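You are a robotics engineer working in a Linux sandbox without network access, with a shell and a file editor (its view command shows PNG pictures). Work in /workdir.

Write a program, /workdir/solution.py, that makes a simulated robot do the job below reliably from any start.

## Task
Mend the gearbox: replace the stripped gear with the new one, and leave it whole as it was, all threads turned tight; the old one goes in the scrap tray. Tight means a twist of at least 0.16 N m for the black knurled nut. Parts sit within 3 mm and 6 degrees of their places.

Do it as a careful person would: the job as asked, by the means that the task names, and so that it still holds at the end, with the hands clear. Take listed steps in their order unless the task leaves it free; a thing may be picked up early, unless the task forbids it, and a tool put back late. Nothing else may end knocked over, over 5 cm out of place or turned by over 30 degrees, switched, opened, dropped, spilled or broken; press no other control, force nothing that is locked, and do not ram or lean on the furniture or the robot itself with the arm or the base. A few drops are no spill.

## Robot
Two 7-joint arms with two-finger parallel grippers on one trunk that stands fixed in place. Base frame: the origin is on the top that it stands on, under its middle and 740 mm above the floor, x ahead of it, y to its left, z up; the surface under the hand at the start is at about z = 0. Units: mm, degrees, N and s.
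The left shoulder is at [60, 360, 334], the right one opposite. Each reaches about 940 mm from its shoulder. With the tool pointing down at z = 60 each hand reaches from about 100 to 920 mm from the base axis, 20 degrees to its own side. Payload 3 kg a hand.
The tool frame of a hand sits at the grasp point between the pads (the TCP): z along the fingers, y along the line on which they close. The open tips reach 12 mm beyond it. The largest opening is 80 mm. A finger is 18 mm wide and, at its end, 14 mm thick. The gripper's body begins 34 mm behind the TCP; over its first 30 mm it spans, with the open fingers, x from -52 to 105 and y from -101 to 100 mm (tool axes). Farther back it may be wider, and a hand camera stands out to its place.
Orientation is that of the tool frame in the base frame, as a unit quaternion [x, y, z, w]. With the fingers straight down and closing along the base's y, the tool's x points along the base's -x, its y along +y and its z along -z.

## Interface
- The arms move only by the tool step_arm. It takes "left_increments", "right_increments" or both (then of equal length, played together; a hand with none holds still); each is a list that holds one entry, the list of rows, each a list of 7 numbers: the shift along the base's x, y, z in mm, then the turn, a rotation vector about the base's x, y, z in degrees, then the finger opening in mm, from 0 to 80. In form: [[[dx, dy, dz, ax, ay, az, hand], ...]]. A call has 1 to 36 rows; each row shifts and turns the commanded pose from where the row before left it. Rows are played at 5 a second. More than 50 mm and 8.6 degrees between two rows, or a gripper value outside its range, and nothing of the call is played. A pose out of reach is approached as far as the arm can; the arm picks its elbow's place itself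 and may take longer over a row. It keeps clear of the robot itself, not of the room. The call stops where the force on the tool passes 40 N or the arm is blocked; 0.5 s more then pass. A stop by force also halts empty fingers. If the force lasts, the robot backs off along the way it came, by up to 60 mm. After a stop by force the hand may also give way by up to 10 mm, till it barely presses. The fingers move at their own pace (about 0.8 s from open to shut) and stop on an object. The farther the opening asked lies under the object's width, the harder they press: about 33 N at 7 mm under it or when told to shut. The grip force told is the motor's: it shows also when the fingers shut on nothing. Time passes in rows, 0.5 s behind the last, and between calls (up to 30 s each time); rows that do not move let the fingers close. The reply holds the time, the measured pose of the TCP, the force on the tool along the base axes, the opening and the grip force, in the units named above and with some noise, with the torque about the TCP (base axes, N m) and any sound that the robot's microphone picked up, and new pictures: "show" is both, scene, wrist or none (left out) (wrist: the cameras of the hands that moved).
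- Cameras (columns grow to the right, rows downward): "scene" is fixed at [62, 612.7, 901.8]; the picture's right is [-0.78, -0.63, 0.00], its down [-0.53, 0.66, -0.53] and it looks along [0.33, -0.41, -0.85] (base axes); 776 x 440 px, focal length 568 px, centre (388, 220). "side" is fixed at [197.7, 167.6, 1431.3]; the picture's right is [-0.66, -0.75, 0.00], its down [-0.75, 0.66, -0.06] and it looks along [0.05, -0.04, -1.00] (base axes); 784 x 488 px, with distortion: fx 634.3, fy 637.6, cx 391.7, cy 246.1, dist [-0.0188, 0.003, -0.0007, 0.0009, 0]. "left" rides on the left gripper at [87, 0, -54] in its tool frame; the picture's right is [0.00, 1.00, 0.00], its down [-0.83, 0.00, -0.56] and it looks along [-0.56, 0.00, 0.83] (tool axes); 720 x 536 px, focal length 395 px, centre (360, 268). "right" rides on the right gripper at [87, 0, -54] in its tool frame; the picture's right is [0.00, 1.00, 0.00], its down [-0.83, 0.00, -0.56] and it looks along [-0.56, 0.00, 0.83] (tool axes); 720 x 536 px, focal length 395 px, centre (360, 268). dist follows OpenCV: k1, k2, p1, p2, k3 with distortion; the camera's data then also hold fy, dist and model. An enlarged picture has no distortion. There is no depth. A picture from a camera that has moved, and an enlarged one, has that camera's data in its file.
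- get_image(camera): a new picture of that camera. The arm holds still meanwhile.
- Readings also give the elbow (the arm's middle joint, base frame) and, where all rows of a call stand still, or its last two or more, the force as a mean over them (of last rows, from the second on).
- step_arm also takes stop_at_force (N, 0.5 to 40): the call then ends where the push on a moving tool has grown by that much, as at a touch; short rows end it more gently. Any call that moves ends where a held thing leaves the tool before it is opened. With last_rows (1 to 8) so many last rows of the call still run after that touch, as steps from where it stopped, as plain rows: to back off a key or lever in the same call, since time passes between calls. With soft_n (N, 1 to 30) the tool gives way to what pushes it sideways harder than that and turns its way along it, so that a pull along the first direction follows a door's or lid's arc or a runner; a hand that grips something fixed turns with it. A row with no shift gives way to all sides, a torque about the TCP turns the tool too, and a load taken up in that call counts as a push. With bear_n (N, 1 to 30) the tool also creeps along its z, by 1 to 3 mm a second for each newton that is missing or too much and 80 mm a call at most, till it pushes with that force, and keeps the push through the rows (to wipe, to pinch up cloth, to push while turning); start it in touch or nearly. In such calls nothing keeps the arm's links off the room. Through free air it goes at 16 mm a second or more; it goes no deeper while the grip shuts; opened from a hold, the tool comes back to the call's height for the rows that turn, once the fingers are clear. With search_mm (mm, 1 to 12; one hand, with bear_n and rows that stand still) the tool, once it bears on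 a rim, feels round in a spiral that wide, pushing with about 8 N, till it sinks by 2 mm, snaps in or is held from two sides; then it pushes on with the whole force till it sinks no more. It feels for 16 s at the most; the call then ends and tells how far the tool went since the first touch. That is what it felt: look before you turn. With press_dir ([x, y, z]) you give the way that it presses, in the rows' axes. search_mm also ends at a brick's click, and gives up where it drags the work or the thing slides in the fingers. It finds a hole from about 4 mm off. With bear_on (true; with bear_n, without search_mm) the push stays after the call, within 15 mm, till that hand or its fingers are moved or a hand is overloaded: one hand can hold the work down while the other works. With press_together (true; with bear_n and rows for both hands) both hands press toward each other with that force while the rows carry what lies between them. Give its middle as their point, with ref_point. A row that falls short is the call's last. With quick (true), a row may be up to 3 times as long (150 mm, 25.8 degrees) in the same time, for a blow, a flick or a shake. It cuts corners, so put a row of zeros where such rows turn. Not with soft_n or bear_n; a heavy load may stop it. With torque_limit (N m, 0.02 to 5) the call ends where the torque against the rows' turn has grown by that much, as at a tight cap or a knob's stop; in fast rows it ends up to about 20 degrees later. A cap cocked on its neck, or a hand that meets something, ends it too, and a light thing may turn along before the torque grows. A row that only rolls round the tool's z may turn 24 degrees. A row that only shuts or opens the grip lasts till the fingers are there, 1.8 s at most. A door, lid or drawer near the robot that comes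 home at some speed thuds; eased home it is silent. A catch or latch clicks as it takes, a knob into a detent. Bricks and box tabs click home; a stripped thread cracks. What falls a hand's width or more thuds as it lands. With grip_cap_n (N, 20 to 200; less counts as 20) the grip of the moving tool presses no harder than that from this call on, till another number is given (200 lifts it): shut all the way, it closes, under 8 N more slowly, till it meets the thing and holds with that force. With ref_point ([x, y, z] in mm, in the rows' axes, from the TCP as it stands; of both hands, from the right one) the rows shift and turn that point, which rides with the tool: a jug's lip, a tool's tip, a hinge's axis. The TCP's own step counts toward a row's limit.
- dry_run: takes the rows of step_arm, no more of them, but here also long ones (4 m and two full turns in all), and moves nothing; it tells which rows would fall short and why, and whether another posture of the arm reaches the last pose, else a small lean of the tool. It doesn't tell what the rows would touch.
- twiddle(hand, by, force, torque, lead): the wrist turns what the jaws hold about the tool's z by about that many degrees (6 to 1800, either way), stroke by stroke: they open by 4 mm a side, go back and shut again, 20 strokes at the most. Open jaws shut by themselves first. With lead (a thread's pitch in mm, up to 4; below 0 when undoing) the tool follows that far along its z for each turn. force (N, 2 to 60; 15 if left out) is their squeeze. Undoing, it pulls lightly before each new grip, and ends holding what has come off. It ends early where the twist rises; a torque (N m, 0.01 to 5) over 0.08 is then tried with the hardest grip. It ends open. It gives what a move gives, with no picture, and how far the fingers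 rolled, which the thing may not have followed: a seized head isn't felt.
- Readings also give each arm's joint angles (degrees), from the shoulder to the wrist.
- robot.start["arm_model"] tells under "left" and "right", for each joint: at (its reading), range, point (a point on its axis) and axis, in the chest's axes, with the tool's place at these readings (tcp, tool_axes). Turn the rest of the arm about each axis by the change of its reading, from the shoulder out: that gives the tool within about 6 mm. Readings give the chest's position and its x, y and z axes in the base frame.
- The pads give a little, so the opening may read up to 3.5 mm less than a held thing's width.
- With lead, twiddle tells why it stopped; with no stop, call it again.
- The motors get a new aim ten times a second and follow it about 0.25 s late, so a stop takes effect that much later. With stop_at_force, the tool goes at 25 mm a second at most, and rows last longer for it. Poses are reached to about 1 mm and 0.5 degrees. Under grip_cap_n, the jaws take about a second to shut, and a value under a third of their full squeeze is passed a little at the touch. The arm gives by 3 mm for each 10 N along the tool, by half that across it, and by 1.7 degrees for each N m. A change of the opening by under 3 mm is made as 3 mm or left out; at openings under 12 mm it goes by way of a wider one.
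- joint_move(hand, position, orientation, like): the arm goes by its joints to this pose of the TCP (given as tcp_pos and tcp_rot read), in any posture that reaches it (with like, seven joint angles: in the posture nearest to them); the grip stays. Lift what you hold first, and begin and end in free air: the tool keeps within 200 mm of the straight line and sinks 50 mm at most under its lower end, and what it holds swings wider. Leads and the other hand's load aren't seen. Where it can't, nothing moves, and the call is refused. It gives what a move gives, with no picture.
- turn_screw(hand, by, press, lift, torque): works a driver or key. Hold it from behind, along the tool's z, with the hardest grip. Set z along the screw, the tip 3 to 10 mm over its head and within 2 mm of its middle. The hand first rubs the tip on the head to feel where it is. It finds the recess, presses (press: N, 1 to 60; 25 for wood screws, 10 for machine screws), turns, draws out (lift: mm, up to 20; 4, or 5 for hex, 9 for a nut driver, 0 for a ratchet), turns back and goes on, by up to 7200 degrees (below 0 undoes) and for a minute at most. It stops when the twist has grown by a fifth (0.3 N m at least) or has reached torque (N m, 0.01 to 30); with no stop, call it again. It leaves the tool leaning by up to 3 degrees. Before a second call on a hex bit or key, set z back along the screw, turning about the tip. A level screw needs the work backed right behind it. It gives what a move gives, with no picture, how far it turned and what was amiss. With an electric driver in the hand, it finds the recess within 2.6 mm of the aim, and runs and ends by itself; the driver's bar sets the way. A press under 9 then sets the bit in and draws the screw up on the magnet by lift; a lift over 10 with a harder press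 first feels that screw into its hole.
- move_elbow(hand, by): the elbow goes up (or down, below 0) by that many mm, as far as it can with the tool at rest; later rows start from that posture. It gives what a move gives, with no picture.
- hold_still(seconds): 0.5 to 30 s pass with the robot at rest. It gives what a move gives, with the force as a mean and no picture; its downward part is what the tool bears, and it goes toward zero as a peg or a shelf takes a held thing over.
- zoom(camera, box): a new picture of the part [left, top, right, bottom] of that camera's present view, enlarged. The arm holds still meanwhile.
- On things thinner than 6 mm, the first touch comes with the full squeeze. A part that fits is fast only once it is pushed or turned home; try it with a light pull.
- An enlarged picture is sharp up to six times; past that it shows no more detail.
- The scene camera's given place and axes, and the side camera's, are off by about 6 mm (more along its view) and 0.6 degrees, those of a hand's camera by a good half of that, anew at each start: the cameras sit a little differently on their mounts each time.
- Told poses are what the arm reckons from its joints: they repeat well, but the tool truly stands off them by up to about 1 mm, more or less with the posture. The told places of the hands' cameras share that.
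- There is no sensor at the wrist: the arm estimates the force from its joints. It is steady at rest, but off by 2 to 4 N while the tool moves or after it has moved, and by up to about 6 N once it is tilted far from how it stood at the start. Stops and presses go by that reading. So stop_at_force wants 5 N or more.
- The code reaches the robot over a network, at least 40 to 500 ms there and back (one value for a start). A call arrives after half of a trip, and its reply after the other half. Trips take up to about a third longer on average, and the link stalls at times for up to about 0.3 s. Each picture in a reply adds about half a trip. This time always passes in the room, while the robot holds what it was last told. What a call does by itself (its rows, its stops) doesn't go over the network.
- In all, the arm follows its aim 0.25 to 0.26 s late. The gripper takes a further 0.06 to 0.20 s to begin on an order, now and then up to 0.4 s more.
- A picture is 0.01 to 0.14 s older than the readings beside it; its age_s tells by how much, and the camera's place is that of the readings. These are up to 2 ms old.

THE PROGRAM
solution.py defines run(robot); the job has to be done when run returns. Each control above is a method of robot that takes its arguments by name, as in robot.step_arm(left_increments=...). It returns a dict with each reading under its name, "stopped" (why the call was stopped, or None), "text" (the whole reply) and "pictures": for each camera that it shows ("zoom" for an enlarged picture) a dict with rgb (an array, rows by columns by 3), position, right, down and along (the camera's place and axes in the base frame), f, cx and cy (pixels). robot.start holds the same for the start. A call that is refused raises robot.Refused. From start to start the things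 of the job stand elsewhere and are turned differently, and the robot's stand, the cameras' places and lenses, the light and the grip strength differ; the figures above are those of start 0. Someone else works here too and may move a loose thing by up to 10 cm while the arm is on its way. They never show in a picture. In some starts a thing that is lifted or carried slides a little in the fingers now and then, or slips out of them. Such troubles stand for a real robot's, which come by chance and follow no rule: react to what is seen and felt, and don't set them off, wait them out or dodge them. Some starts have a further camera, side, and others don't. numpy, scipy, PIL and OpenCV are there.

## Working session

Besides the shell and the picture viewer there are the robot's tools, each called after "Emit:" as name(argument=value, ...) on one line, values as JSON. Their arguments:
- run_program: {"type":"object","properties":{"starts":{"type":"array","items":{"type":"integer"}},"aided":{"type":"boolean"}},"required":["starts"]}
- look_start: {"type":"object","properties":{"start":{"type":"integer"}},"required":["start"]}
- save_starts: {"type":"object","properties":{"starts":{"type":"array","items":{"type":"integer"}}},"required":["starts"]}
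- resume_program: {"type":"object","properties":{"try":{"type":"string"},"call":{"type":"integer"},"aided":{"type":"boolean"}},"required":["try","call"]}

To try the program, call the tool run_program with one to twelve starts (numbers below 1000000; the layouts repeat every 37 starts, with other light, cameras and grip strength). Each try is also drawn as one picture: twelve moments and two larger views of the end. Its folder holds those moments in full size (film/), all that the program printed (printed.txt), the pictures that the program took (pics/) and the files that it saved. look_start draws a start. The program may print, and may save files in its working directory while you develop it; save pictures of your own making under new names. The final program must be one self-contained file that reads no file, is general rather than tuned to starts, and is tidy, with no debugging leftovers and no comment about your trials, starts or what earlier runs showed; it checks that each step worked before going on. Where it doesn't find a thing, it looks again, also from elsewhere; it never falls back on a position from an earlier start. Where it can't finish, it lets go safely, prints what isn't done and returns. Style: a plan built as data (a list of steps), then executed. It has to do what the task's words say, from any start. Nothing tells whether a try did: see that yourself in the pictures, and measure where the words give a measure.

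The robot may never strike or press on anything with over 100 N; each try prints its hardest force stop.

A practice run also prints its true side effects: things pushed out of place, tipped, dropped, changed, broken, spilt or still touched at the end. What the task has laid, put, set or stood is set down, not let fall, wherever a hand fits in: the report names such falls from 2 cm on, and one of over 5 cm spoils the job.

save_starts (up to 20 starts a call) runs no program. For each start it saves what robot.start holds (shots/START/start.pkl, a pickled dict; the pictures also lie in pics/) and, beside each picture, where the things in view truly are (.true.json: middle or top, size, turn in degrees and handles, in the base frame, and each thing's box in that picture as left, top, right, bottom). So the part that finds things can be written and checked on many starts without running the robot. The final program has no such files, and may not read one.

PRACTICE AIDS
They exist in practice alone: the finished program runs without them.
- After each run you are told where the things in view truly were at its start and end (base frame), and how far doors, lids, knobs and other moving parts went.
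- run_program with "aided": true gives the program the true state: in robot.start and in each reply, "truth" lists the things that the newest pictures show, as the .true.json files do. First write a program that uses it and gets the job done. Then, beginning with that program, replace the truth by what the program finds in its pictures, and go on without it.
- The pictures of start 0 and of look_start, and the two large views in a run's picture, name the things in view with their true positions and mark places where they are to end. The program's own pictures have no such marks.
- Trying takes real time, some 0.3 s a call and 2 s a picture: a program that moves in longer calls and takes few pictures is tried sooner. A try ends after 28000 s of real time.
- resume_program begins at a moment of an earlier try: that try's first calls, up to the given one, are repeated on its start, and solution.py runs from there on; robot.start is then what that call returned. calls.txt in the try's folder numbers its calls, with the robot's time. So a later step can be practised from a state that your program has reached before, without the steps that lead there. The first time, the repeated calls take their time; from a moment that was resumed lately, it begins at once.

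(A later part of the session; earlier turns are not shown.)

```bash
cd /workdir; sed -n 420,804p p2_job.py
```

```text
        arm.move(raised(goal, min(arm.pose[2], TRAVEL_Z)), grasp.yaw)
        if arm.move(above, step=5.0, touch=11.0):
            raise Trouble(f"something is in the way to the {part.name}")
        if arm.move(goal, grasp.yaw, step=2.0, touch=8.0):
            if arm.pose[2] - goal[2] > 4.5:
                raise Trouble(f"the fingers didn't get round the {part.name}")
            arm.lift(0.8)
        arm.grip(0)
        self.load, self.held = part, relative(arm.pose, pose) * [1, 0, 1, 1]
        if abs(arm.width - hold.width) > 3:
            raise Trouble(f"the fingers missed the {part.name}")
        self.held_seen = None if grasp.pitch else self.see_load(arm.look())

    def see_load(self, view):
        return relative(self.arm.pose, sight(view, self.load, compose(self.arm.pose, self.held), True)[1])

    def draw_off(self, part):
        """Lifts the held part off its pin; tells whether it came."""
        arm, start = self.arm, self.arm.pose[:3]
        clear = part.pin_top + 4 - self.held[2]
        if arm.move(raised(start, clear), step=2.5, touch=9.0):
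            arm.move(start, step=2.5, touch=12.0)
            return False
        del self.mounted[part]
        return True

    def take(self, part):
        """Ends with the part in a hand, at travelling height."""
        if self.load is part:
            return
        if part in self.mounted:
            self.look_at_gearbox()
            yaw = self.heading() + part.shape.hold_phase
            self.close_on(part, seat_of(part, self.gearbox, self.mounted[part]), Grasp(self.worker, yaw, 0.0))
            if not self.draw_off(part):
                self.release()
                raise Trouble(f"the {part.name} doesn't come off")
        else:
            grasp = self.find(part)
            self.failed_grasps.append(grasp)
            self.close_on(part, self.loose[part], grasp)
            self.failed_grasps.clear()
            del self.loose[part]
        self.arm.rise(TRAVEL_Z)

    def has_slipped(self):
        return self.arm.width < Grasp(self.arm, self.arm.pose[3], self.arm.pitch).hold(self.load).width - 3

    def release(self):
        """Opens the hand a little."""
        arm, part = self.arm, self.load
        if self.has_slipped():
            raise Trouble(f"the {part.name} slipped out")
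        self.load = None
        arm.grip(NUT_LOOSE if part.shape is NUT else arm.width + 8)

    def strain(self, part, spots, grasp):
        """How awkward it is to hold the part at these spots: without limit where it can't be done."""
        arm, room = grasp.arm, self.clearance(part, spots, grasp)
        cost = 4 * np.maximum(25 - room, 0) + 8 * np.maximum(14 - room, 0) + arm.stretch(spots, grasp.yaw, grasp.pitch)
        return np.where(arm.reaches(spots, grasp.yaw, grasp.pitch) & (room > 6), cost, np.inf)

    def best_spot(self, part, source, giver, twist, taker, kept_free):
        """The cost, place and yaw for leaving a part that sits in the hand of `giver` with that twist."""
        shape, yaws = part.shape, self.board[3] + np.arange(0, 360, 15.0)
        spots = placed(level_grid(BOARD_TOP * UP, (43, 15), 8.0).reshape(-1, 3), self.board)
        lying = [Block(self.tray[:3], self.tray[3], TRAY_HALF), Block(self.gearbox[:3], self.gearbox[3], PLATE_HALF)]
        lying += [Block(pose[:3], pose[3], other.shape.half) for other, pose in self.loose.items()] + kept_free
        taking = np.array([self.strain(part, spots, Grasp(taker, yaw, 0.0)) for yaw in yaws])
        best = np.inf, None, None
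        for yaw in yaws:
            body = Block(spots, yaw if part is COVER else self.board[3], shape.half)
            gap = np.min([body.gap(block) for block in lying], axis=0)
            corners = [spots + turned([x * shape.half[0], y * shape.half[1], 0], body.yaw) for x in (-1, 1) for y in (-1, 1)]
            inset = -np.max([self.board_gap(corner) for corner in corners], axis=0)
            proper = np.abs(self.seat_twist(part, np.r_[0, 0, 0, yaw + twist], yaws)) < 20
            cost = self.strain(part, spots, Grasp(giver.arm, yaw, giver.pitch)) + taking[proper].min(axis=0)
            cost += 4 * np.maximum(35 - gap, 0) + 4 * np.maximum(25 - inset, 0) + 0.15 * apart(spots, self.gearbox)
            cost += 0.2 * np.abs(giver.arm.unwrapped(yaw, spots) - giver.yaw) + 0.2 * apart(spots, source)
            cost[(gap < 15) | (inset < 3)] = np.inf
            if cost.min() < best[0]:
                best = cost.min(), spots[np.argmin(cost)], yaw
        return best

    def free_spot(self, taker):
        """Where and with which yaw the hand can leave its load for `taker`, sparing the room that the cover needs."""
        arm, part, spared = self.arm, self.load, []
        if COVER in self.mounted:
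            _, foot, yaw = self.best_spot(COVER, self.gearbox, Grasp(self.worker, self.heading(), 0.0),
                                          self.gearbox[3] - self.heading(), self.worker, self.bad_spots)
            spared = [] if foot is None else [Block(foot, yaw, COVER_HALF)]
        for kept_free in self.bad_spots + spared, self.bad_spots:
            _, foot, yaw = self.best_spot(part, arm.pose, Grasp(arm, arm.pose[3], arm.pitch), self.held[3], taker, kept_free)
            if foot is not None:
                return foot, yaw
        raise Trouble(f"there is no room for the {part.name}")

    def set_down(self, foot, yaw):
        """Lowers the load till it stands there, lets go and draws back."""
        arm, part = self.arm, self.load
        goal = foot - turned(self.held[:3], yaw)
        self.go_over(raised(goal, TRAVEL_Z), yaw, arm.pitch)
        early = arm.move(goal + 9 * UP, step=5.0, touch=11.0)
        if not early:
            arm.move(goal - 6 * UP, step=1.0, touch=7.0)
        if early or not -3.5 < arm.pose[2] - goal[2] < 7:
            self.bad_spots.append(Block(foot, yaw, part.shape.half))
            raise Trouble(f"the {part.name} found no firm stand")
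        arm.lift(1.2)
        pose = compose(arm.pose, self.held)
        self.loose[part] = np.r_[raised(pose, foot[2]), pose[3]]
        self.release()
        arm.rise(TRAVEL_Z)

    def take_upright(self, part, taker):
        """Ends with the part upright in that arm's hand, if need be by way of a free spot on the board."""
        for _ in range(3):
            self.take(part)
            proper = abs(self.seat_twist(part, self.held, 0.0)) < 20
            if self.arm is taker and taker.pitch == 0 and proper:
                return
            self.set_down(*self.free_spot(taker))
        raise Trouble(f"the {part.name} can't be taken upright")

    # -- the steps

    def bring_within_reach(self, part):
        """Moves a part that the worker can't take upright where it lies."""
        grasp = self.choose_grasp(part) if self.load is None else None
        if grasp is None or grasp.arm is not self.worker or grasp.pitch:
            self.take(part)
            self.set_down(*self.free_spot(self.worker))

    def put_aside(self, part):
        if part not in self.loose:
            self.take(part)
            self.set_down(*self.free_spot(self.worker))

    def tray_spot(self, part, arm):
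        """The best room, place and yaw with which that arm can set the part into the tray."""
        options = [(-np.inf, None, None)]
        for yaw in self.tray[3] + np.arange(0, 360, 7.5):
            spots = placed(level_grid(TRAY_FLOOR * UP, (5, 5), 4.0).reshape(-1, 3), self.tray)
            room = np.minimum(self.clearance(part, spots, Grasp(arm, yaw, 0.0)), 9.0)
            room = np.where(arm.reaches(spots, yaw), room - apart(spots, self.tray) / 10, -np.inf)
            room -= abs(arm.unwrapped(yaw, self.tray) - arm.easiest_yaw(self.tray)) / 100
            options.append((room.max(), spots[np.argmax(room)], yaw))
        return max(options, key=lambda option: option[0])

    def discard(self, part):
        """Sets the part down in the tray, with the other arm if the worker has no room there."""
        arm = self.worker if self.tray_spot(part, self.worker)[0] > 1 else self.other(self.worker)
        self.take_upright(part, arm)
        for _ in range(4):
            room, foot, yaw = self.tray_spot(part, arm)
            if room < -3:
                raise Trouble("the hand has no room at the tray")
            self.go_over(raised(foot, TRAVEL_Z), yaw)
            pose = self.sight_tray(arm.look(), self.tray, 130)
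            if pose is None:
                arm.lift(130)
                pose = self.sight_tray(arm.look(), self.tray, 200)
            if pose is None:
                break
            moved, self.tray = apart(pose, self.tray), pose
            if moved < 20:
                self.set_down(*self.tray_spot(part, arm)[1:])
                return
        raise Trouble("the tray isn't in sight")

    def fit(self, part):
        """Lowers the part over its pin till it sits, feeling for the pin and for the gaps between the teeth."""
        rise = THREAD_LENGTH if part.shape is NUT else 0.0
        if self.mounted.get(part, np.inf) <= rise:
            return
        self.take_upright(part, self.worker)
        arm, seen = self.worker, self.see_load(self.look_at_gearbox())
        if apart(seen, self.held_seen) > SLIDE:
            self.set_down(*self.free_spot(arm))
            raise Trouble(f"the {part.name} slid in the fingers")
        seat = seat_of(part, self.gearbox, rise)
        yaw = self.heading() + wrap(seat[3] - self.held[3] - self.heading(), part.shape.period)
        goal = seat[:3] - turned(self.held[:3], yaw)
        above = goal + (part.pin_top + 2.5 - seat[2]) * UP
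        shifts = [turned([radius, 0, 0], yaw + angle) for radius, angles in FEELING for angle in angles]
        twists = [0.0, 4.0, -4.0, 8.0, 2.0, -2.0]
        arm.move(raised(goal, arm.pose[2]), yaw)
        if arm.move(above + 6 * UP, step=5.0, touch=11.0):
            raise Trouble(f"something is in the way of the {part.name}")
        arm.move(above + 3 * UP, yaw)
        while True:
            arm.lift(goal[2] - 4 - arm.pose[2], step=1.5, touch=9.0)
            short = arm.pose[2] - goal[2]
            if short < part.shape.play:
                break
            on_teeth = part.shape in GEARS and short < (ON_TEETH + part.pin_top - seat[2]) / 2
            (twists if on_teeth else shifts).pop(0)
            if not (shifts and twists):
                raise Trouble(f"the {part.name} doesn't go on")
            if on_teeth:
                arm.lift(2.5)
                arm.move(arm.pose[:3], yaw + twists[0])
            else:
                arm.lift(4.5, step=3.0)
                arm.move(raised(goal + shifts[0], arm.pose[2]), yaw + twists[0])
        arm.lift(0.6)
        self.mounted[part] = rise
        self.release()
        arm.rise(TRAVEL_Z)
        if part is COVER:
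            self.check_height(part)

    def grip_nut(self, nut, way):
        """Grips a nut on its stud for a half turn that way, the fingers clear of the hub at both ends."""
        self.look_at_gearbox()
        pose = seat_of(nut, self.gearbox, np.clip(self.mounted[nut], 0, THREAD_LENGTH))
        yaws = pose[3] + NUT.hold_phase + np.arange(-720, 720, NUT.period)
        yaw = min(yaws[np.abs(wrap(yaws - pose[3], 180)) < 46],
                  key=lambda start: abs(start + 90 * way - self.worker.easiest_yaw(pose)))
        self.close_on(nut, pose, Grasp(self.worker, yaw, 0.0))
        return yaw

    def turn_nut(self, nut, by):
        """Turns the held nut, following its thread."""
        self.arm.play(self.arm.rows(by / 360 * THREAD_PITCH * UP, by, turn_step=22.5))
        self.mounted[nut] += by / 360 * THREAD_PITCH

    def regrip_nut(self, nut, start):
        """After a half turn from `start`: lets go, swings the fingers back above the hub and grips again."""
        arm = self.arm
        z = nut.seat_z + np.clip(self.mounted[nut], 0, THREAD_LENGTH) + NUT.hold.height
        axis = raised((start + arm.pose) / 2, z)
        arm.opening = NUT_LOOSE
        rows = arm.rows() + arm.rows((HUB_TOP + FINGER_TIP + 3 - arm.pose[2]) * UP)
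        arm.opening = NUT.hold.opening - 2
        arm.play(rows + arm.rows() + arm.rows(turn=start[3] - arm.pose[3], turn_step=23.0))
        arm.move(axis, start[3], step=5.0)
        arm.grip(0, NUT_SQUEEZE)
        if abs(arm.width - NUT.hold.width) > 3:
            raise Trouble(f"the fingers missed the {nut.name}")

    def unscrew(self, nut):
        """Turns the nut till it is free and lifts it off."""
        if nut not in self.mounted:
            return
        yaw = self.grip_nut(nut, 1)
        while self.mounted[nut] < 2 * THREAD_LENGTH:
            start = np.r_[self.arm.pose[:3], yaw]
            self.turn_nut(nut, 180.0)
            if self.mounted[nut] > THREAD_LENGTH + 0.6 and self.draw_off(nut):
                self.arm.rise(TRAVEL_Z)
                return
            self.regrip_nut(nut, start)
        raise Trouble(f"the {nut.name} doesn't come off")

    def twist_till_slipping(self, nut):
        """Up to half a turn by half lobes. Tells whether the nut stood still three times while the fingers went on."""
        phases = [self.see_load(self.arm.look())[3]]
        for _ in range(12):
            self.turn_nut(nut, -NUT.period / 2)
            phases.append(self.see_load(self.arm.look())[3])
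            if len(phases) > 3 and np.all(np.abs(wrap(np.diff(phases[-4:]), NUT.period)) > NUT.period / 4):
                return True
        return False

    def tighten(self, nut):
        """Runs the nut down and twists it on till the fingers slip round it."""
        self.fit(nut)
        yaw = self.grip_nut(nut, -1)
        for _ in range(int(2 * THREAD_LENGTH / THREAD_PITCH) + 8):
            start = np.r_[self.arm.pose[:3], yaw]
            if self.mounted[nut] > THREAD_PITCH / 2:
                self.turn_nut(nut, -180.0)
            elif self.twist_till_slipping(nut):
                self.release()
                self.check_height(nut)
                return
            self.regrip_nut(nut, start)
        raise Trouble(f"the {nut.name} doesn't get tight")

    def check_height(self, part):
        """Feels with shut fingers whether the part's top is as low as it should be."""
        arm = self.arm
        top = seat_of(part, self.gearbox)[:3] + (part.shape.height + FINGER_TIP) * UP
        arm.rise(top[2] + 16)
        arm.move(top + 16 * UP)
        arm.grip(0)
        if not arm.move(top + 7 * UP, step=1.5, touch=8.0):
            arm.move(top - 6 * UP, step=0.7, touch=8.0)
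        high = arm.pose[2] - top[2]
        arm.rise(TRAVEL_Z)
        if not -3.0 < high < 2.0:
            self.mounted[part] = max(high, 0.1) if part is COVER else 0.0
            raise Trouble(f"the {part.name} doesn't sit right")

    def inspect(self):
        """Checks from above that the gearbox stands there and that the stripped gear lies in the tray."""
        self.look_at_gearbox()
        arm = self.use(self.right)
        for position, yaw in OVERVIEWS:
            arm.swing(position, yaw, 15.0)
            view = arm.look()
            tray = self.sight_tray(view, self.tray, 130)
            if tray is not None and glimpse(view, OLD_GEAR, raised(tray, TRAY_FLOOR), 34)[0] > 0.5:
                return
        raise Trouble("the stripped gear doesn't show in the tray")

    # -- when a step fails

    def locate(self, part):
        """Looks for a part that the hand has lost: on its pin if the hand was there, else all over the board."""
        at_pin = apart(self.arm.pose, seat_of(part, self.gearbox)) < 12
        rise = self.mounted.pop(part, THREAD_LENGTH if part.shape is NUT else 0.0)
        self.loose[part] = np.r_[raised(self.arm.pose, BOARD_TOP), 0.0]
        if at_pin:
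            view, seat = self.look_at_gearbox(), seat_of(part, self.gearbox, rise)
            score, pose = sight(view, part, seat, True)
            if score > GOOD_SCORE:
                del self.loose[part]
                self.mounted[part] = ON_TEETH if part.shape in GEARS and apart(pose, seat) > 4 else rise
                return
        self.loose[part] = self.scan(part, [])

    def recover(self):
        """Lets go of what isn't carried, brings the hand clear and looks for what it has lost."""
        arm, part = self.arm, self.load
        lost = part and self.has_slipped()
        if lost or part in self.mounted or part in self.loose:
            self.load = None
        if self.load is None and arm.opening < arm.width - 1:
            arm.grip(arm.width + 4)
        arm.rise(TRAVEL_Z)
        if lost:
            self.locate(part)

    def attempt(self, action, *parts):
        for left in reversed(range(TRIES)):
            try:
                return getattr(self, action)(*parts)
            except Trouble:
                if not left:
                    raise
                with suppress(Trouble):
                    self.recover()

    def withdraw(self):
        """Sets down what is still held and takes both hands away."""
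        self.recover()
        if self.load:
            self.set_down(*self.free_spot(self.arm))
        self.arm.rest()


PLAN = [
    ("survey",),
    ("bring_within_reach", NEW_GEAR),
    ("unscrew", OUTPUT_NUT), ("put_aside", OUTPUT_NUT),
    ("unscrew", MOTOR_NUT), ("put_aside", MOTOR_NUT),
    ("put_aside", COVER), ("put_aside", YELLOW_GEAR), ("put_aside", GREEN_GEAR),
    ("discard", OLD_GEAR),
    ("fit", NEW_GEAR), ("fit", GREEN_GEAR), ("fit", YELLOW_GEAR), ("fit", COVER),
    ("fit", MOTOR_NUT), ("tighten", MOTOR_NUT),
    ("fit", OUTPUT_NUT), ("tighten", OUTPUT_NUT),
    ("inspect",),
]


def describe(step):
    return " ".join([step[0].replace("_", " ")] + [f"the {part.name}" for part in step[1:]])


def run(robot):
    job = Job(robot)
    for number, step in enumerate(PLAN):
        try:
            job.attempt(*step)
        except (Trouble, robot.Refused) as trouble:
            print(f"Stopped: {trouble}. Not done: {'; '.join(map(describe, PLAN[number:]))}.")
            break
    else:
        print("The gearbox is mended and the stripped gear is in the tray.")
    try:
        job.withdraw()
    except (Trouble, robot.Refused) as trouble:
        print(f"The hands aren't clear: {trouble}.")
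```

```bash
cd /workdir; cat p1_vision.py
```

```text
"""Mends the gearbox: takes it apart, swaps the stripped gear for the new one and puts it together again.

Lengths are in mm and angles in degrees. A pose is x, y, z, yaw in the base frame.
"""
from contextlib import suppress
from dataclasses import dataclass
from itertools import product

import cv2
import numpy as np
from scipy.optimize import least_squares
from scipy.spatial.transform import Rotation

UP = np.array([0.0, 0.0, 1.0])


# ---------------------------------------------------------------- geometry

def wrap(angle, period=360.0):
    return (angle + period / 2) % period - period / 2


def turned(points, yaw):
    c, s = np.cos(np.radians(yaw)), np.sin(np.radians(yaw))
    return np.asarray(points, float) @ np.array([[c, s, 0], [-s, c, 0], [0, 0, 1]])


def placed(points, pose):
    return turned(points, pose[3]) + pose[:3]


def compose(frame, pose):
    return np.r_[placed(pose[:3], frame), frame[3] + pose[3]]


def relative(frame, pose):
    return np.r_[turned(pose[:3] - frame[:3], -frame[3]), pose[3] - frame[3]]


def apart(a, b):
    return np.linalg.norm(np.asarray(a)[..., :2] - np.asarray(b)[..., :2], axis=-1)


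def raised(point, z):
    return np.array([point[0], point[1], z], float)


@dataclass
class Block:
    """An upright box; `middle` may hold many places at once."""
    middle: np.ndarray
    yaw: float
    half: tuple
    top: float = 0.0

    def gap(self, other):
        """The level distance between two blocks, below 0 where they overlap."""
        c, s = np.abs(turned([1, 0, 0], other.yaw - self.yaw)[:2])
        gaps = []
        for a, b in (self, other), (other, self):
            offset = np.abs(turned(b.middle - a.middle, -a.yaw))
            gaps.append(offset[..., 0] - a.half[0] - c * b.half[0] - s * b.half[1])
            gaps.append(offset[..., 1] - a.half[1] - s * b.half[0] - c * b.half[1])
        return np.max(gaps, axis=0)


@dataclass
class Outline:
    """Points on a thing's level edges, with the way in which its tone falls off there.

    Where an edge faces the camera, the one that shows lies `drop` lower.
    """
    points: np.ndarray
    normals: np.ndarray
    drop: np.ndarray

    def __add__(self, other):
        return Outline(*(np.concatenate(pair) for pair in zip(vars(self).values(), vars(other).values())))

    def only(self, keep):
        return Outline(self.points[keep], self.normals[keep], self.drop[keep])

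    def seen(self, eye, pose):
        points, normals = placed(self.points, pose), turned(self.normals, pose[3])
        facing = np.sum((eye - points) * normals, axis=1) > 0
        return points - np.outer(facing * self.drop, UP), normals


def loop(corners, z, spacing, drop=0.0, hole=False):
    corners = np.vstack([corners, corners[:1]])
    length = np.r_[0, np.cumsum(np.linalg.norm(np.diff(corners, axis=0), axis=1))]
    count = int(round(length[-1] / spacing))
    at = (np.arange(count) + 0.5) * length[-1] / count

    def walk(way):
        return np.stack([np.interp(way % length[-1], length, corners[:, k]) for k in (0, 1)], -1)

    ahead = walk(at + 0.1) - walk(at - 0.1)
    ahead /= np.linalg.norm(ahead, axis=1, keepdims=True) * (-1 if hole else 1)
    return Outline(np.c_[walk(at), np.full(count, float(z))], np.c_[ahead[:, 1], -ahead[:, 0], np.zeros(count)],
                   np.full(count, float(drop)))


def on_circle(angles, radius):
    return np.c_[radius * np.cos(np.radians(angles)), radius * np.sin(np.radians(angles))]


def ring(radius, z, spacing=0.7, x=0.0, **options):
    return loop(on_circle(np.arange(0, 360, 3), radius) + [x, 0], z, spacing, **options)


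def rectangle(half, z, spacing, rounding=0.1, **options):
    signs = [(1, 1), (-1, 1), (-1, -1), (1, -1)]
    arcs = [on_circle(90 * k + np.arange(0, 91, 10), rounding) + (np.array(half) - rounding) * sign
            for k, sign in enumerate(signs)]
    return loop(np.vstack(arcs), z, spacing, **options)


def toothed(count, flank, z, phase=0.0, **options):
    """`flank` lists one side of a tooth from tip to root as (share of the pitch, radius)."""
    tooth = [(-share, radius) for share, radius in flank[::-1]] + list(flank)
    angles, radii = np.array([((k + share) * 360 / count, r) for k in range(count) for share, r in tooth]).T
    return loop(on_circle(angles + phase, radii), z, 0.7, **options)


# ---------------------------------------------------------------- the kit

BOARD_HALF, BOARD_TOP = (370.0, 140.0), 12.0
PLATE_HALF, PLATE_TOP = (100.0, 55.0), 73.0
TRAY_HALF, TRAY_FLOOR, TRAY_TOP = (55.0, 55.0), 16.0, 37.0
COVER_HALF = (97.0, 23.0)
SHAFT_TOP, STUD_TOP, HUB_TOP, GEARBOX_TOP = 120.3, 133.0, 134.0, 140.0
THREAD_PITCH, THREAD_LENGTH = 1.0, 6.3
ON_TEETH = 8.5

RED, REDDISH, NOT_BLUE = (1.0, 0.0, 0.0), (1.0, -1.0, 0.0), (0.7, 0.0, -1.0)
GREENISH, YELLOWISH, TAN = (-0.3, 1.3, -1.0), (0.7, 0.5, -1.0), (0.5, 1.0, -0.5)

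MAT = rectangle(np.subtract(BOARD_HALF, 4.5), BOARD_TOP, 4.0)
PLATE = rectangle(PLATE_HALF, PLATE_TOP, 2.0, drop=1.5)
TRAY = rectangle(TRAY_HALF, TRAY_TOP, 2.0, rounding=8.0)
WHEEL = toothed(30, [(0.12, 24.0), (0.25, 22.5), (0.36, 20.6)], 8, phase=6.0)
PINION = toothed(10, [(0.10, 9.0), (0.22, 7.5), (0.30, 5.6)], 18) + ring(2.7, 18, hole=True)
HUB = ring(8.0, 30) + ring(2.7, 30, hole=True)
COVER_HOLES = [(-83.0, 3.5), (-45.0, 3.1), (-15.0, 3.1), (15.0, 3.1), (45.0, 8.6), (83.0, 3.5)]
COVER_FACE = sum((ring(radius, 8, x=x, hole=True) for x, radius in COVER_HOLES), rectangle(COVER_HALF, 8, 2.0, 8.0))


@dataclass(frozen=True)
class Hold:
    """How the fingers take a thing: the TCP's height over its foot, its width there, their opening before."""
    height: float
    width: float
    opening: float


@dataclass(frozen=True, eq=False)
class Shape:
    outline: Outline
    rough: Outline
    half: tuple
    height: float
    period: float
    hold: Hold
    leaning_hold: Hold
    hold_period: float
    hold_phase: float = 0.0
    play: float = 4.8


STEP_GEAR = Shape(WHEEL + PINION, ring(22.5, 8, 2.0), (24.0, 24.0), 18.0, 36.0,
                  Hold(13.0, 47.0, 62.0), Hold(23.8, 17.0, 34.0), 12.0)
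OUTPUT_GEAR = Shape(WHEEL + HUB, ring(22.5, 8, 2.0), (24.0, 24.0), 30.0, 12.0,
                    Hold(27.0, 15.5, 34.0), Hold(25.0, 15.5, 34.0), 12.0)
GEARS = STEP_GEAR, OUTPUT_GEAR
LID = Shape(COVER_FACE, COVER_FACE, COVER_HALF, 8.0, 360.0,
            Hold(12.8, 45.5, 62.0), Hold(15.5, 45.5, 62.0), 180.0)
NUT = Shape(toothed(12, [(0.08, 13.5), (0.3, 12.75), (0.49, 12.5)], 16, phase=4.0, drop=12.0) + ring(3.3, 16),
            ring(13.0, 16, 2.0, drop=12.0), (13.5, 13.5), 16.0, 30.0,
            Hold(16.0, 26.0, 40.0), Hold(16.0, 26.0, 40.0), 30.0, hold_phase=19.0, play=1.3)


@dataclass(frozen=True, eq=False)
class Part:
    """A part, its foot's place along and up the gearbox, and the top of the pin that it goes on."""
    name: str
    shape: Shape
    mix: tuple
    seat_x: float
    seat_z: float
    pin_top: float


OLD_GEAR = Part("stripped gear", STEP_GEAR, TAN, -15.0, 85.0, SHAFT_TOP)
NEW_GEAR = Part("new gear", STEP_GEAR, RED, -15.0, 85.0, SHAFT_TOP)
GREEN_GEAR = Part("green gear", STEP_GEAR, GREENISH, 15.0, 94.0, SHAFT_TOP)
YELLOW_GEAR = Part("yellow gear", OUTPUT_GEAR, YELLOWISH, 45.0, 104.0, SHAFT_TOP)
COVER = Part("cover", LID, RED, 0.0, 116.0, HUB_TOP)
MOTOR_NUT = Part("nut at the motor's end", NUT, NOT_BLUE, -83.0, 124.0, STUD_TOP)
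OUTPUT_NUT = Part("nut at the output end", NUT, NOT_BLUE, 83.0, 124.0, STUD_TOP)


# ---------------------------------------------------------------- seeing

class View:
    """A picture and its camera, whose told place is corrected by `mount` (a shift and a turn)."""

    def __init__(self, picture, mount):
        self.rgb = np.asarray(picture["rgb"], np.float32)
        self.focal = float(picture["f"])
        self.middle = np.array([picture["cx"], picture["cy"]], float) - 0.5
        axes = np.array([picture["right"], picture["down"], picture["along"]], float)
        self.told = np.array(picture["position"], float), Rotation.from_matrix(axes).as_matrix()
        self.remount(mount)

    def remount(self, mount):
        eye, axes = self.told
        self.eye = eye + mount[:3] @ axes
        self.axes = Rotation.from_rotvec(mount[3:], degrees=True).as_matrix().T @ axes

    def project(self, points):
        q = (points - self.eye) @ self.axes.T
        return self.focal * q[..., :2] / np.maximum(q[..., 2:], 1.0) + self.middle

    def shows(self, pixels, margin=2):
        height, width = self.rgb.shape[:2]
        return np.all((pixels >= margin) & (pixels <= [width - 1 - margin, height - 1 - margin]), axis=-1)

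    def tone(self, mix=None):
        """Red, green and blue, or one mix of them, on a scale that shade changes little."""
        soft = cv2.GaussianBlur(self.rgb, (0, 0), 0.7)
        return np.arcsinh((soft if mix is None else soft @ np.float32(mix)) / 40.0)

    def blueness(self):
        soft = np.log(cv2.GaussianBlur(self.rgb, (0, 0), 1.0) + 10.0)
        return 2.5 * (soft[..., 2] - soft[..., 0])

    @staticmethod
    def sample(image, pixels):
        pixels = np.float32(pixels)
        return cv2.remap(image, pixels[..., 0], pixels[..., 1], cv2.INTER_LINEAR, borderMode=cv2.BORDER_REPLICATE)


def level_grid(centre, cells, step):
    xs, ys = (np.arange(-n, n + 1) * step for n in cells)
    return np.stack([*np.meshgrid(xs, ys), np.zeros((len(ys), len(xs)))], -1) + centre


def doubled(vectors):
    """Directions at twice their angle, so that opposite ones agree."""
    x, y = vectors[..., 0], vectors[..., 1]
    return np.stack([x * x - y * y, 2 * x * y], -1)


def edge_field(view, image, grid):
    """The edges that the picture shows on a level plane; those of a colour picture have no sign."""
    pixels = view.project(grid)
    flat = cv2.GaussianBlur(view.sample(image, pixels), (0, 0), 0.8)
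    fall, soft = -np.stack(np.gradient(flat, axis=(1, 0)), -1), 0.05
    if image.ndim == 3:
        fall, soft = doubled(fall).sum(axis=2), 0.001
    return np.float32(fall * view.shows(pixels)[..., None] / (np.linalg.norm(fall, axis=-1, keepdims=True) + soft))


def search(view, image, outline, centre, span, yaws, step, allowed=None):
    """The score and pose at which the outline lies best on the picture's edges, within `span` of `centre`."""
    half = int(np.ceil(np.hypot(*outline.points[:, :2].T).max() / step)) + 1
    cells = np.ceil(np.broadcast_to(span, 2) / step).astype(int)
    places = level_grid(centre[:3], cells, step)
    barred = 0.0 if allowed is None else 2.0 * ~allowed(places)
    fields, best = {}, (-np.inf, None)
    for yaw in yaws:
        points, normals = outline.seen(view.eye, np.r_[centre[:3], yaw])
        spots = np.rint((points - centre[:3])[:, :2] / step).astype(int) + half
        marks = (doubled(normals) if image.ndim == 3 else normals[:, :2]) / len(points)
        score = -barred
        for z in np.unique(points[:, 2]):
            if z not in fields:
                fields[z] = edge_field(view, image, level_grid(raised(centre, z), cells + half, step))
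            on = points[:, 2] == z
            stamp = np.zeros((2 * half + 1, 2 * half + 1, 2), np.float32)
            np.add.at(stamp, (spots[on, 1], spots[on, 0]), marks[on])
            score = score + cv2.matchTemplate(fields[z], stamp, cv2.TM_CCORR)
        peak = np.unravel_index(np.argmax(score), score.shape)
        if score[peak] > best[0]:
            best = float(score[peak]), np.r_[places[peak], yaw]
    return best


def match_edges(view, image, points, normals, reach):
    """For each point the steepest fall of the tone within `reach` pixels across its edge."""
    pixels = view.project(points)
    tangent = view.project(points + 0.1 * np.cross(UP, normals)) - pixels
    across = tangent[:, ::-1] * [1, -1] / (np.linalg.norm(tangent, axis=1, keepdims=True) + 1e-9)
    across *= np.sign(np.sum(across * (view.project(points + 0.1 * normals) - pixels), axis=1))[:, None]
    offsets = np.arange(-reach - 1, reach + 1.01, 0.5)
    profile = view.sample(image, pixels[:, None] + offsets[None, :, None] * across[:, None])
    fall, offsets = profile[:, :-2] - profile[:, 2:], offsets[1:-1]
    if image.ndim == 3:
        fall = np.linalg.norm(fall, axis=2)
    peak = np.argmax(fall, axis=1)
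    inner = np.clip(peak, 1, len(offsets) - 2)
    a, b, c = (fall[np.arange(len(peak)), inner + k] for k in (-1, 0, 1))
    shift = offsets[inner] + 0.25 * np.clip((c - a) / np.maximum(2 * b - a - c, 1e-6), -1, 1)
    return pixels + shift[:, None] * across, across, (peak == inner) & (b > 0.03) & view.shows(pixels, reach + 1)


def fit_edges(edges_at, start, doubt, reaches):
    """Refines `start` till edges_at(values), a list of (view, image, points, normals), suits the pictures.

    `doubt` tells how far each value may be off. Returns the values and which points lie on an edge.
    """
    start, doubt = np.array(start, float), np.array(doubt, float)
    change = np.zeros(len(start))
    for reach in reaches:
        found = [match_edges(*edges, reach) for edges in edges_at(start + change * doubt)]
        good = np.concatenate([matched for _, _, matched in found])

        def misses(trial):
            return np.concatenate([np.sum((view.project(points) - pixels) * across, axis=1) for
                                   (view, _, points, _), (pixels, across, _) in zip(edges_at(start + trial * doubt), found)])

        def cost(trial):
            miss = misses(trial)[good] / (0.25 * reach)
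            return np.r_[0.25 * reach * np.sign(miss) * np.sqrt(np.log1p(miss ** 2)), trial]

        change = least_squares(cost, change, max_nfev=15).x
    return start + change * doubt, good & (np.abs(misses(change)) < 1.0)


def refine(view, image, outline, pose, doubt, reaches):
    return fit_edges(lambda trial: [(view, image, *outline.seen(view.eye, trial))], pose, doubt, reaches)


def open_rim(view, gearbox):
    """The part of the plate's rim that the cover and the gears can't hide."""
    points = placed(PLATE.points, gearbox)
    crossing = points + (view.eye - points) * (SHAFT_TOP - PLATE_TOP) / (view.eye[2] - PLATE_TOP)
    offset = np.abs(turned(crossing - gearbox[:3], -gearbox[3]))
    return PLATE.only((offset[:, 0] > COVER_HALF[0] + 7) | (offset[:, 1] > COVER_HALF[1] + 8))


def sight_gearbox(view, near, span, swing, heights=(0.0,)):
    """The gearbox's pose within `span` and `swing` of `near`, or None."""
    image = view.tone(RED)
    yaws = near[3] + np.arange(-swing, swing + 0.1, 1.0)
    _, pose = max((search(view, image, PLATE, raised(near, z), span, yaws, 1.5) for z in heights),
                  key=lambda result: result[0])
    rim = open_rim(view, pose)
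    if not len(rim.points):
        return None
    pose, matched = refine(view, image, rim, pose, [3, 3, 3 if len(heights) > 1 else 0, 2], [5, 3, 2])
    ends = np.abs(rim.normals[:, 0]) > 0.5
    return pose if np.sum(matched & ends) >= 20 and np.sum(matched & ~ends) >= 50 else None


def fit_mount(views, poses, with_hub):
    """The camera's mount and the gearbox's pose that explain several views of it."""
    corners = PLATE.points[::20]
    pixels = [view.project(placed(corners, pose)) for view, pose in zip(views, poses)]
    doubt = np.array([6, 6, 9, 1, 1, 1, 20, 20, 0, 5.0])
    start = np.r_[np.zeros(6), poses[0][:2], 0.0, poses[0][3]]

    def corner_misses(trial):
        values = start + trial * doubt
        for view in views:
            view.remount(values[:6])
        return np.r_[np.ravel([view.project(placed(corners, values[6:])) - at for view, at in zip(views, pixels)]), trial]

    start = start + least_squares(corner_misses, np.zeros(10), loss="soft_l1").x * doubt
    rims = [open_rim(view, start[6:]) for view in views]
    images = [(view.tone(RED), view.tone(YELLOWISH)) for view in views]

    def edges_at(values):
        edges = []
        for view, rim, (red, yellow) in zip(views, rims, images):
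            view.remount(values[:6])
            edges.append((view, red, *rim.seen(view.eye, values[6:])))
            if with_hub:
                edges.append((view, yellow, *HUB.seen(view.eye, seat_of(YELLOW_GEAR, values[6:]))))
        return edges

    values, matched = fit_edges(edges_at, start, doubt, [5, 3, 2, 2])
    return values[:6], values[6:], np.mean(matched)


def seat_of(part, gearbox, rise=0.0):
    return compose(gearbox, np.array([part.seat_x, 0.0, part.seat_z + rise, 0.0]))


def glimpse(view, part, centre, span, allowed=None):
    """The score and pose of what looks most like the part, by its rough outline."""
    yaws = np.arange(0, 360, 2.0) if part is COVER else [0.0]
    return search(view, view.tone(part.mix), part.shape.rough, centre, span, yaws, 2.0, allowed)


def sight(view, part, near, any_ground=False):
    """The score and exact pose of a part close to `near`: on the blue board, or against any ground."""
    shape, image = part.shape, view.tone(None if any_ground else part.mix)
    turns = np.add.outer([0, 180], np.arange(-2, 2.1, 0.5)) if part is COVER else np.arange(0, shape.period, 1.5)
    score, pose = search(view, image, shape.outline, near, 10.0 if any_ground else 5.0, near[3] + turns.ravel(), 0.7)
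    return score, refine(view, image, shape.outline, pose, [1, 1, 0, 2], [2, 1.5])[0]
```

```bash
cd /workdir; cat mc.py; echo ------; cat t29.py; echo -----; cat exp2.py; echo ----; cat t8.py; echo ---; cat t9.py; ls runs | tail -30
```

```text
# Monte Carlo of the planner on random layouts
import pickle,time,sys,cv2,collections
from core import *
from t9 import R,draw,mont
from multiprocessing import Pool
cv2.setNumThreads(1)
np.set_printoptions(precision=0,suppress=True,linewidth=200)
START=pickle.load(open('/workdir/shots/0/start.pkl','rb'))
def corners(b): return np.array([b.middle+turned([x*b.half[0],y*b.half[1],0],b.yaw) for x in(-1,1) for y in(-1,1)])
def layout(seed):
    g=np.random.default_rng(seed);r=R();r.start=START;J=Job(r);U=g.uniform
    J.board=np.r_[U(305,352),U(-53,153),0,U(-94,-86)];J.tray=compose(J.board,np.r_[295,65,0,0.])
    while 1:
        J.gearbox=compose(J.board,np.r_[U(-170,104),U(-55,64),0,np.clip(g.normal(0,20),-48,45)]);B=Block(J.gearbox[:3],J.gearbox[3],PLATE_HALF)
        n=compose(J.board,np.r_[U(-290,36),U(-124,-46),12,U(0,360)])
        if -105<J.gearbox[1]<175 and J.gearbox[0]>254 and n[0]>220 and J.board_gap(corners(B)).max()<0 and B.gap(Block(J.tray[:3],J.tray[3],TRAY_HALF))>10 and B.gap(Block(n[:3],J.gearbox[3],(24,24)))>8: break
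    J.loose[NEW_GEAR]=n;J.worker=J.arm=max(J.left,J.right,key=J.stud_reach)
    return J,g
def moved(J,part,g,count):
    p0=J.loose[part];out=[]
    for _ in range(200):
        p=p0+np.r_[turned([g.uniform(45,100),0,0],g.uniform(0,360)),g.normal(0,6)]
        B=Block(p[:3],p[3] if part is COVER else J.board[3],part.shape.half)
        oth=[Block(J.tray[:3],J.tray[3],TRAY_HALF),Block(J.gearbox[:3],J.gearbox[3],PLATE_HALF)]+[Block(q[:3],q[3],o.shape.half) for o,q in J.loose.items() if o is not part]
        gaps=J.board_gap(corners(B))
        if (gaps.max()>0 if p0[2]>5 else gaps.min()<0) or min(B.gap(o) for o in oth)<2: continue
        J.loose[part]=p;G=J.choose_grasp(part);J.cases.append((part.name,{k.name:v for k,v in J.loose.items()}))
        if G is None and hasattr(J,'choose_drag'): out.append((part.name,'drag' if J.choose_drag(part) else 'none',p))
        else: out.append((part.name,'none' if G is None else 'tight' if J.clearance(part,p[:3],G)<1 else 'ok' if G.arm is J.worker and not G.pitch else 'lean',p))
        if len(out)==count: break
    J.loose[part]=p0;return out
def plan(s):
    J,g=layout(s);J.cases=[('first',{'new gear':J.loose[NEW_GEAR]})];o=[J.worker.side[0]];M=[];bad=None
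    try:
        G=J.choose_grasp(NEW_GEAR);p=J.loose[NEW_GEAR]
        if G is None: raise Trouble('no grasp of the new gear')
        if G.pitch or G.arm is not J.worker:
            M+=moved(J,NEW_GEAR,g,3)
            a=J.arm=G.arm;a.pitch=G.pitch;a.pose=np.r_[p[:3],G.yaw];del J.loose[NEW_GEAR];J.load=NEW_GEAR;J.held=np.r_[0,0,0,p[3]-G.yaw]
            f,y=J.free_spot(J.worker);J.loose[NEW_GEAR]=np.r_[f,y+J.held[3]]
        a=J.arm=J.worker;a.pitch=0
        for part in (OUTPUT_NUT,MOTOR_NUT,COVER,YELLOW_GEAR,GREEN_GEAR):
            a.pose=np.r_[seat_of(part,J.gearbox)[:3],J.heading()];J.load=part;del J.mounted[part];J.held=np.r_[0,0,0,J.gearbox[3]-a.pose[3]-part.shape.hold_phase]
            f,y=J.free_spot(a);o.append((part.name,int(J.clearance(part,f,Grasp(a,y,0.))),f[2]));J.loose[part]=np.r_[f,y+J.held[3]]
        im=draw(J)
        if max(J.tray_spot(OLD_GEAR,a)[0],J.tray_spot(OLD_GEAR,J.other(a))[0])<-3: raise Trouble('tray')
        for part in (NEW_GEAR,GREEN_GEAR,YELLOW_GEAR,COVER,MOTOR_NUT,OUTPUT_NUT):
            G=J.choose_grasp(part)
            if G is None: raise Trouble('no grasp of '+part.name)
            if G.arm is not a or G.pitch: o.append(('again',0,12))
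            M+=moved(J,part,g,4);del J.loose[part]
    except Trouble as e: bad=str(e);im=draw(J)
    return s,bad,o,M,im[40:460,80:1040],J.cases
if __name__=='__main__':
    t=time.time()
    with Pool(2) as P: out=P.map(plan,range(int(sys.argv[1]),int(sys.argv[2])),1)
    print(collections.Counter(b for _,b,*_ in out),[s for s,b,*_ in out if b],'%.0f s'%(time.time()-t))
    sp=[x for _,_,o,*_ in out for x in o[1:]]
    print('on table',collections.Counter(n for n,c,z in sp if z<5),'tight<8',collections.Counter(n for n,c,z in sp if c<8))
    C=collections.Counter((n,k) for *_,M,_,_ in out for n,k,p in M)
    for n in sorted({n for n,k in C}): print(n,{k:v for (m,k),v in C.items() if m==n})
    B=[(s,im) for s,b,_,_,im,_ in out if b][:16] or [(s,im) for s,b,_,_,im,_ in out][:16]
    mont([im for _,im in B],4,'v/m.png',480,[str(s) for s,_ in B])
    pickle.dump([x[:4]+x[5:] for x in out],open('v/mc.pkl','wb'))
------
import pickle,cv2,collections
from mc import *
from t9 import px,box
out=pickle.load(open('v/mc.pkl','rb'))
im=np.full((560,1120,3),255,np.uint8);C=collections.Counter();im2=im.copy()
for s,bad,o,M in out:
    J,g=layout(s)
    if bad and 'no grasp' in bad: M=[('first','none',J.loose[NEW_GEAR])]
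    for n,k,p in M:
        if k!='none': continue
        part={q.name:q for q in (COVER,NEW_GEAR,GREEN_GEAR,YELLOW_GEAR,MOTOR_NUT,OUTPUT_NUT)}.get(n,NEW_GEAR)
        reach=any(a.reaches(p[:3],y,t) for a in(J.left,J.right) for t in PITCHES for y in p[3]+np.arange(0,360,part.shape.hold_period))
        B=Block(p[:3],p[3] if part is COVER else J.gearbox[3],part.shape.half)
        gg=B.gap(Block(J.gearbox[:3],J.gearbox[3],PLATE_HALF));gt=B.gap(Block(J.tray[:3],J.tray[3],TRAY_HALF))
        J.loose={part:p};alone=J.choose_grasp(part) is not None
        gb=J.gearbox;J.gearbox=gb+[2000,0,0,0];nobox=J.choose_grasp(part) is not None;J.gearbox=gb
        why='reach' if not reach else 'parts' if alone else 'gearbox' if nobox else 'rest'
        C[n[:5],why]+=1
        col={'reach':(0,0,255),'parts':(0,160,0),'gearbox':(255,0,0),'rest':(0,0,0)}[why]
        cv2.circle(im if part is not COVER else im2,px(p),3,col,-1)
        if why=='gearbox': C['gap',n[:3],int(gg//10*10)]+=1
for i in im,im2:
    for a in J.left,J.right: cv2.circle(i,px(a.shoulder),50,(99,99,99),2)
    box(i,Block(np.r_[330,50,0.],-90,BOARD_HALF),(200,100,0))
print(sorted(C.items(),key=str));mont([im[40:480],im2[40:480]],1,'v/m.png',1000)
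-----
import numpy as np
from core import *
import dev
def entry(L):
    J=Job(L)
    J.right.swing((420,-60,330),0.0)
    R=Rotation.from_euler('ZY',[-90,-56],degrees=True)*Rotation.from_quat([0,1,0,0])
    r=L.joint_move(hand='left',position=[420,200,425],orientation=R.as_quat().tolist());print(r['left_tcp_pos'],r['left_joint angles'])
    J.right.grip(62)
    for yaw in (0,90,180,45):
        J.right.swing((420,-60,330),yaw);p=L.get_image(camera='left')['pictures']['left'];print(p['position'],p['along'])
def run(robot): dev.main(robot,entry)
----
# offline planning over all layouts
import pickle,time,sys,cv2
from core import *
from t9 import *
from multiprocessing import Pool
np.set_printoptions(precision=0,suppress=True,linewidth=200)
def plan(s):
    J=setup(s);t0=time.time();o=[J.worker.side[0]];im=draw(J)
    try:
        G=J.choose_grasp(NEW_GEAR);p=J.loose[NEW_GEAR]
        o.append('%s p%d y%d c%d'%(G.arm.side[0],G.pitch,wrap(G.yaw-G.arm.bearing(p)),J.clearance(NEW_GEAR,p[:3],G)))
        if G.pitch or G.arm is not J.worker:
            a=J.arm=G.arm;a.pitch=G.pitch;a.pose=np.r_[p[:3],G.yaw];del J.loose[NEW_GEAR];J.load=NEW_GEAR;J.held=np.r_[0,0,0,p[3]-G.yaw]
            f,y=J.free_spot(J.worker);o.append('st%d c%d'%(apart(f,p),J.clearance(NEW_GEAR,f,Grasp(a,y,a.pitch))));J.loose[NEW_GEAR]=np.r_[f,y+J.held[3]]
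        a=J.arm=J.worker;a.pitch=0
        for part in (OUTPUT_NUT,MOTOR_NUT,COVER,YELLOW_GEAR,GREEN_GEAR):
            a.pose=np.r_[seat_of(part,J.gearbox)[:3],J.heading()];J.load=part;del J.mounted[part];J.held=np.r_[0,0,0,J.gearbox[3]-a.pose[3]-part.shape.hold_phase]
            f,y=J.free_spot(a);o.append('%d/r%d/c%d'%(apart(f,a.pose),apart(f,a.shoulder),J.clearance(part,f,Grasp(a,y,0.))));J.loose[part]=np.r_[f,y+J.held[3]]
        im=draw(J)
        o.append('tray %.0f %.0f |'%(J.tray_spot(OLD_GEAR,a)[0],J.tray_spot(OLD_GEAR,J.other(a))[0]))
        for part in (NEW_GEAR,GREEN_GEAR,YELLOW_GEAR,COVER,MOTOR_NUT,OUTPUT_NUT):
            G=J.choose_grasp(part);o.append('%s%d'%('' if G.arm is a and not G.pitch else '!',J.clearance(part,J.loose[part][:3],G)));del J.loose[part]
    except Trouble as e: o.append(str(e))
    return s,o+['%.1fs'%(time.time()-t0)],im[40:460,80:1040]
with Pool(4) as P: out=P.map(plan,range(37))
for s,o,im in out: print(s,*o)
mont([im for _,_,im in out[:20]],4,'v/m.png',480)
---
import pickle,sys,cv2
from core import *
from truth import things
from mont import mont
class R: pass
def setup(s):
    T=things(s);r=R();r.start=pickle.load(open(f'/workdir/shots/{s}/start.pkl','rb'));J=Job(r)
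    g=T['gearbox frame'];J.gearbox=np.r_[g['centre'][:2],0,g['yaw']]
    tr=T.get('scrap tray') or T.get('scrap')
    J.tray=np.r_[(tr.get('centre') or tr['top'])[:2],0,tr['yaw']]
    J.board=np.r_[placed([-295,-65,0],J.tray),tr['yaw']]
    n=T['new gear'];J.loose[NEW_GEAR]=np.r_[n['centre'][:2],12,n['yaw']]
    J.worker=J.arm=max(J.left,J.right,key=J.stud_reach)
    return J
def px(p): return (int(560-p[1]*.8),int(500-p[0]*.8))
def box(im,b,c):
    P=[px(b.middle+turned([x*b.half[0],y*b.half[1],0],b.yaw)) for x,y in((1,1),(1,-1),(-1,-1),(-1,1))]
    cv2.polylines(im,[np.array(P)],True,c,1)
def draw(J):
    im=np.full((560,1120,3),255,np.uint8)
    box(im,Block(J.board[:3],J.board[3],BOARD_HALF),(200,100,0))
    for b in J.obstacles(): box(im,b,(0,0,0))
    for a in J.left,J.right: cv2.circle(im,px(a.shoulder),50,(0,0,255) if a is J.worker else (99,99,99),2)
    return im
if __name__=='__main__':
  ims=[];S=[0,1,4,5,6,35]
  for s in S:
    J=setup(s);im=draw(J);a=J.worker
    spots=placed(level_grid(BOARD_TOP*UP,(35,12),10.0).reshape(-1,3),J.board)
    ok=np.zeros(len(spots),bool);rr=ok.copy()
    for yaw in np.arange(0,360,15.):
        rr|=a.reaches(spots,yaw)
        ok|=a.reaches(spots,yaw)&(J.clearance(COVER,spots,Grasp(a,yaw,0.))>10)
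    for p,o,r in zip(spots,ok,rr): cv2.circle(im,px(p),2,(0,180,0) if o else (0,200,255) if r else (200,200,200),-1)
    ims.append(im)
  mont(ims,2,'v/m.png',900,list(map(str,S)))
025_start4
025_start41
026_start37
026_start39
026_start40
026_start42
026_start43
026_start44
026_start45
026_start47
026_start48
026_start49
026_start51
026_start52
027_start53
027_start55
027_start56
027_start57
027_start58
027_start59
027_start60
027_start63
027_start74
027_start76
027_start80
027_start88
028_start3
028_start32
029_start4
030_start4
```

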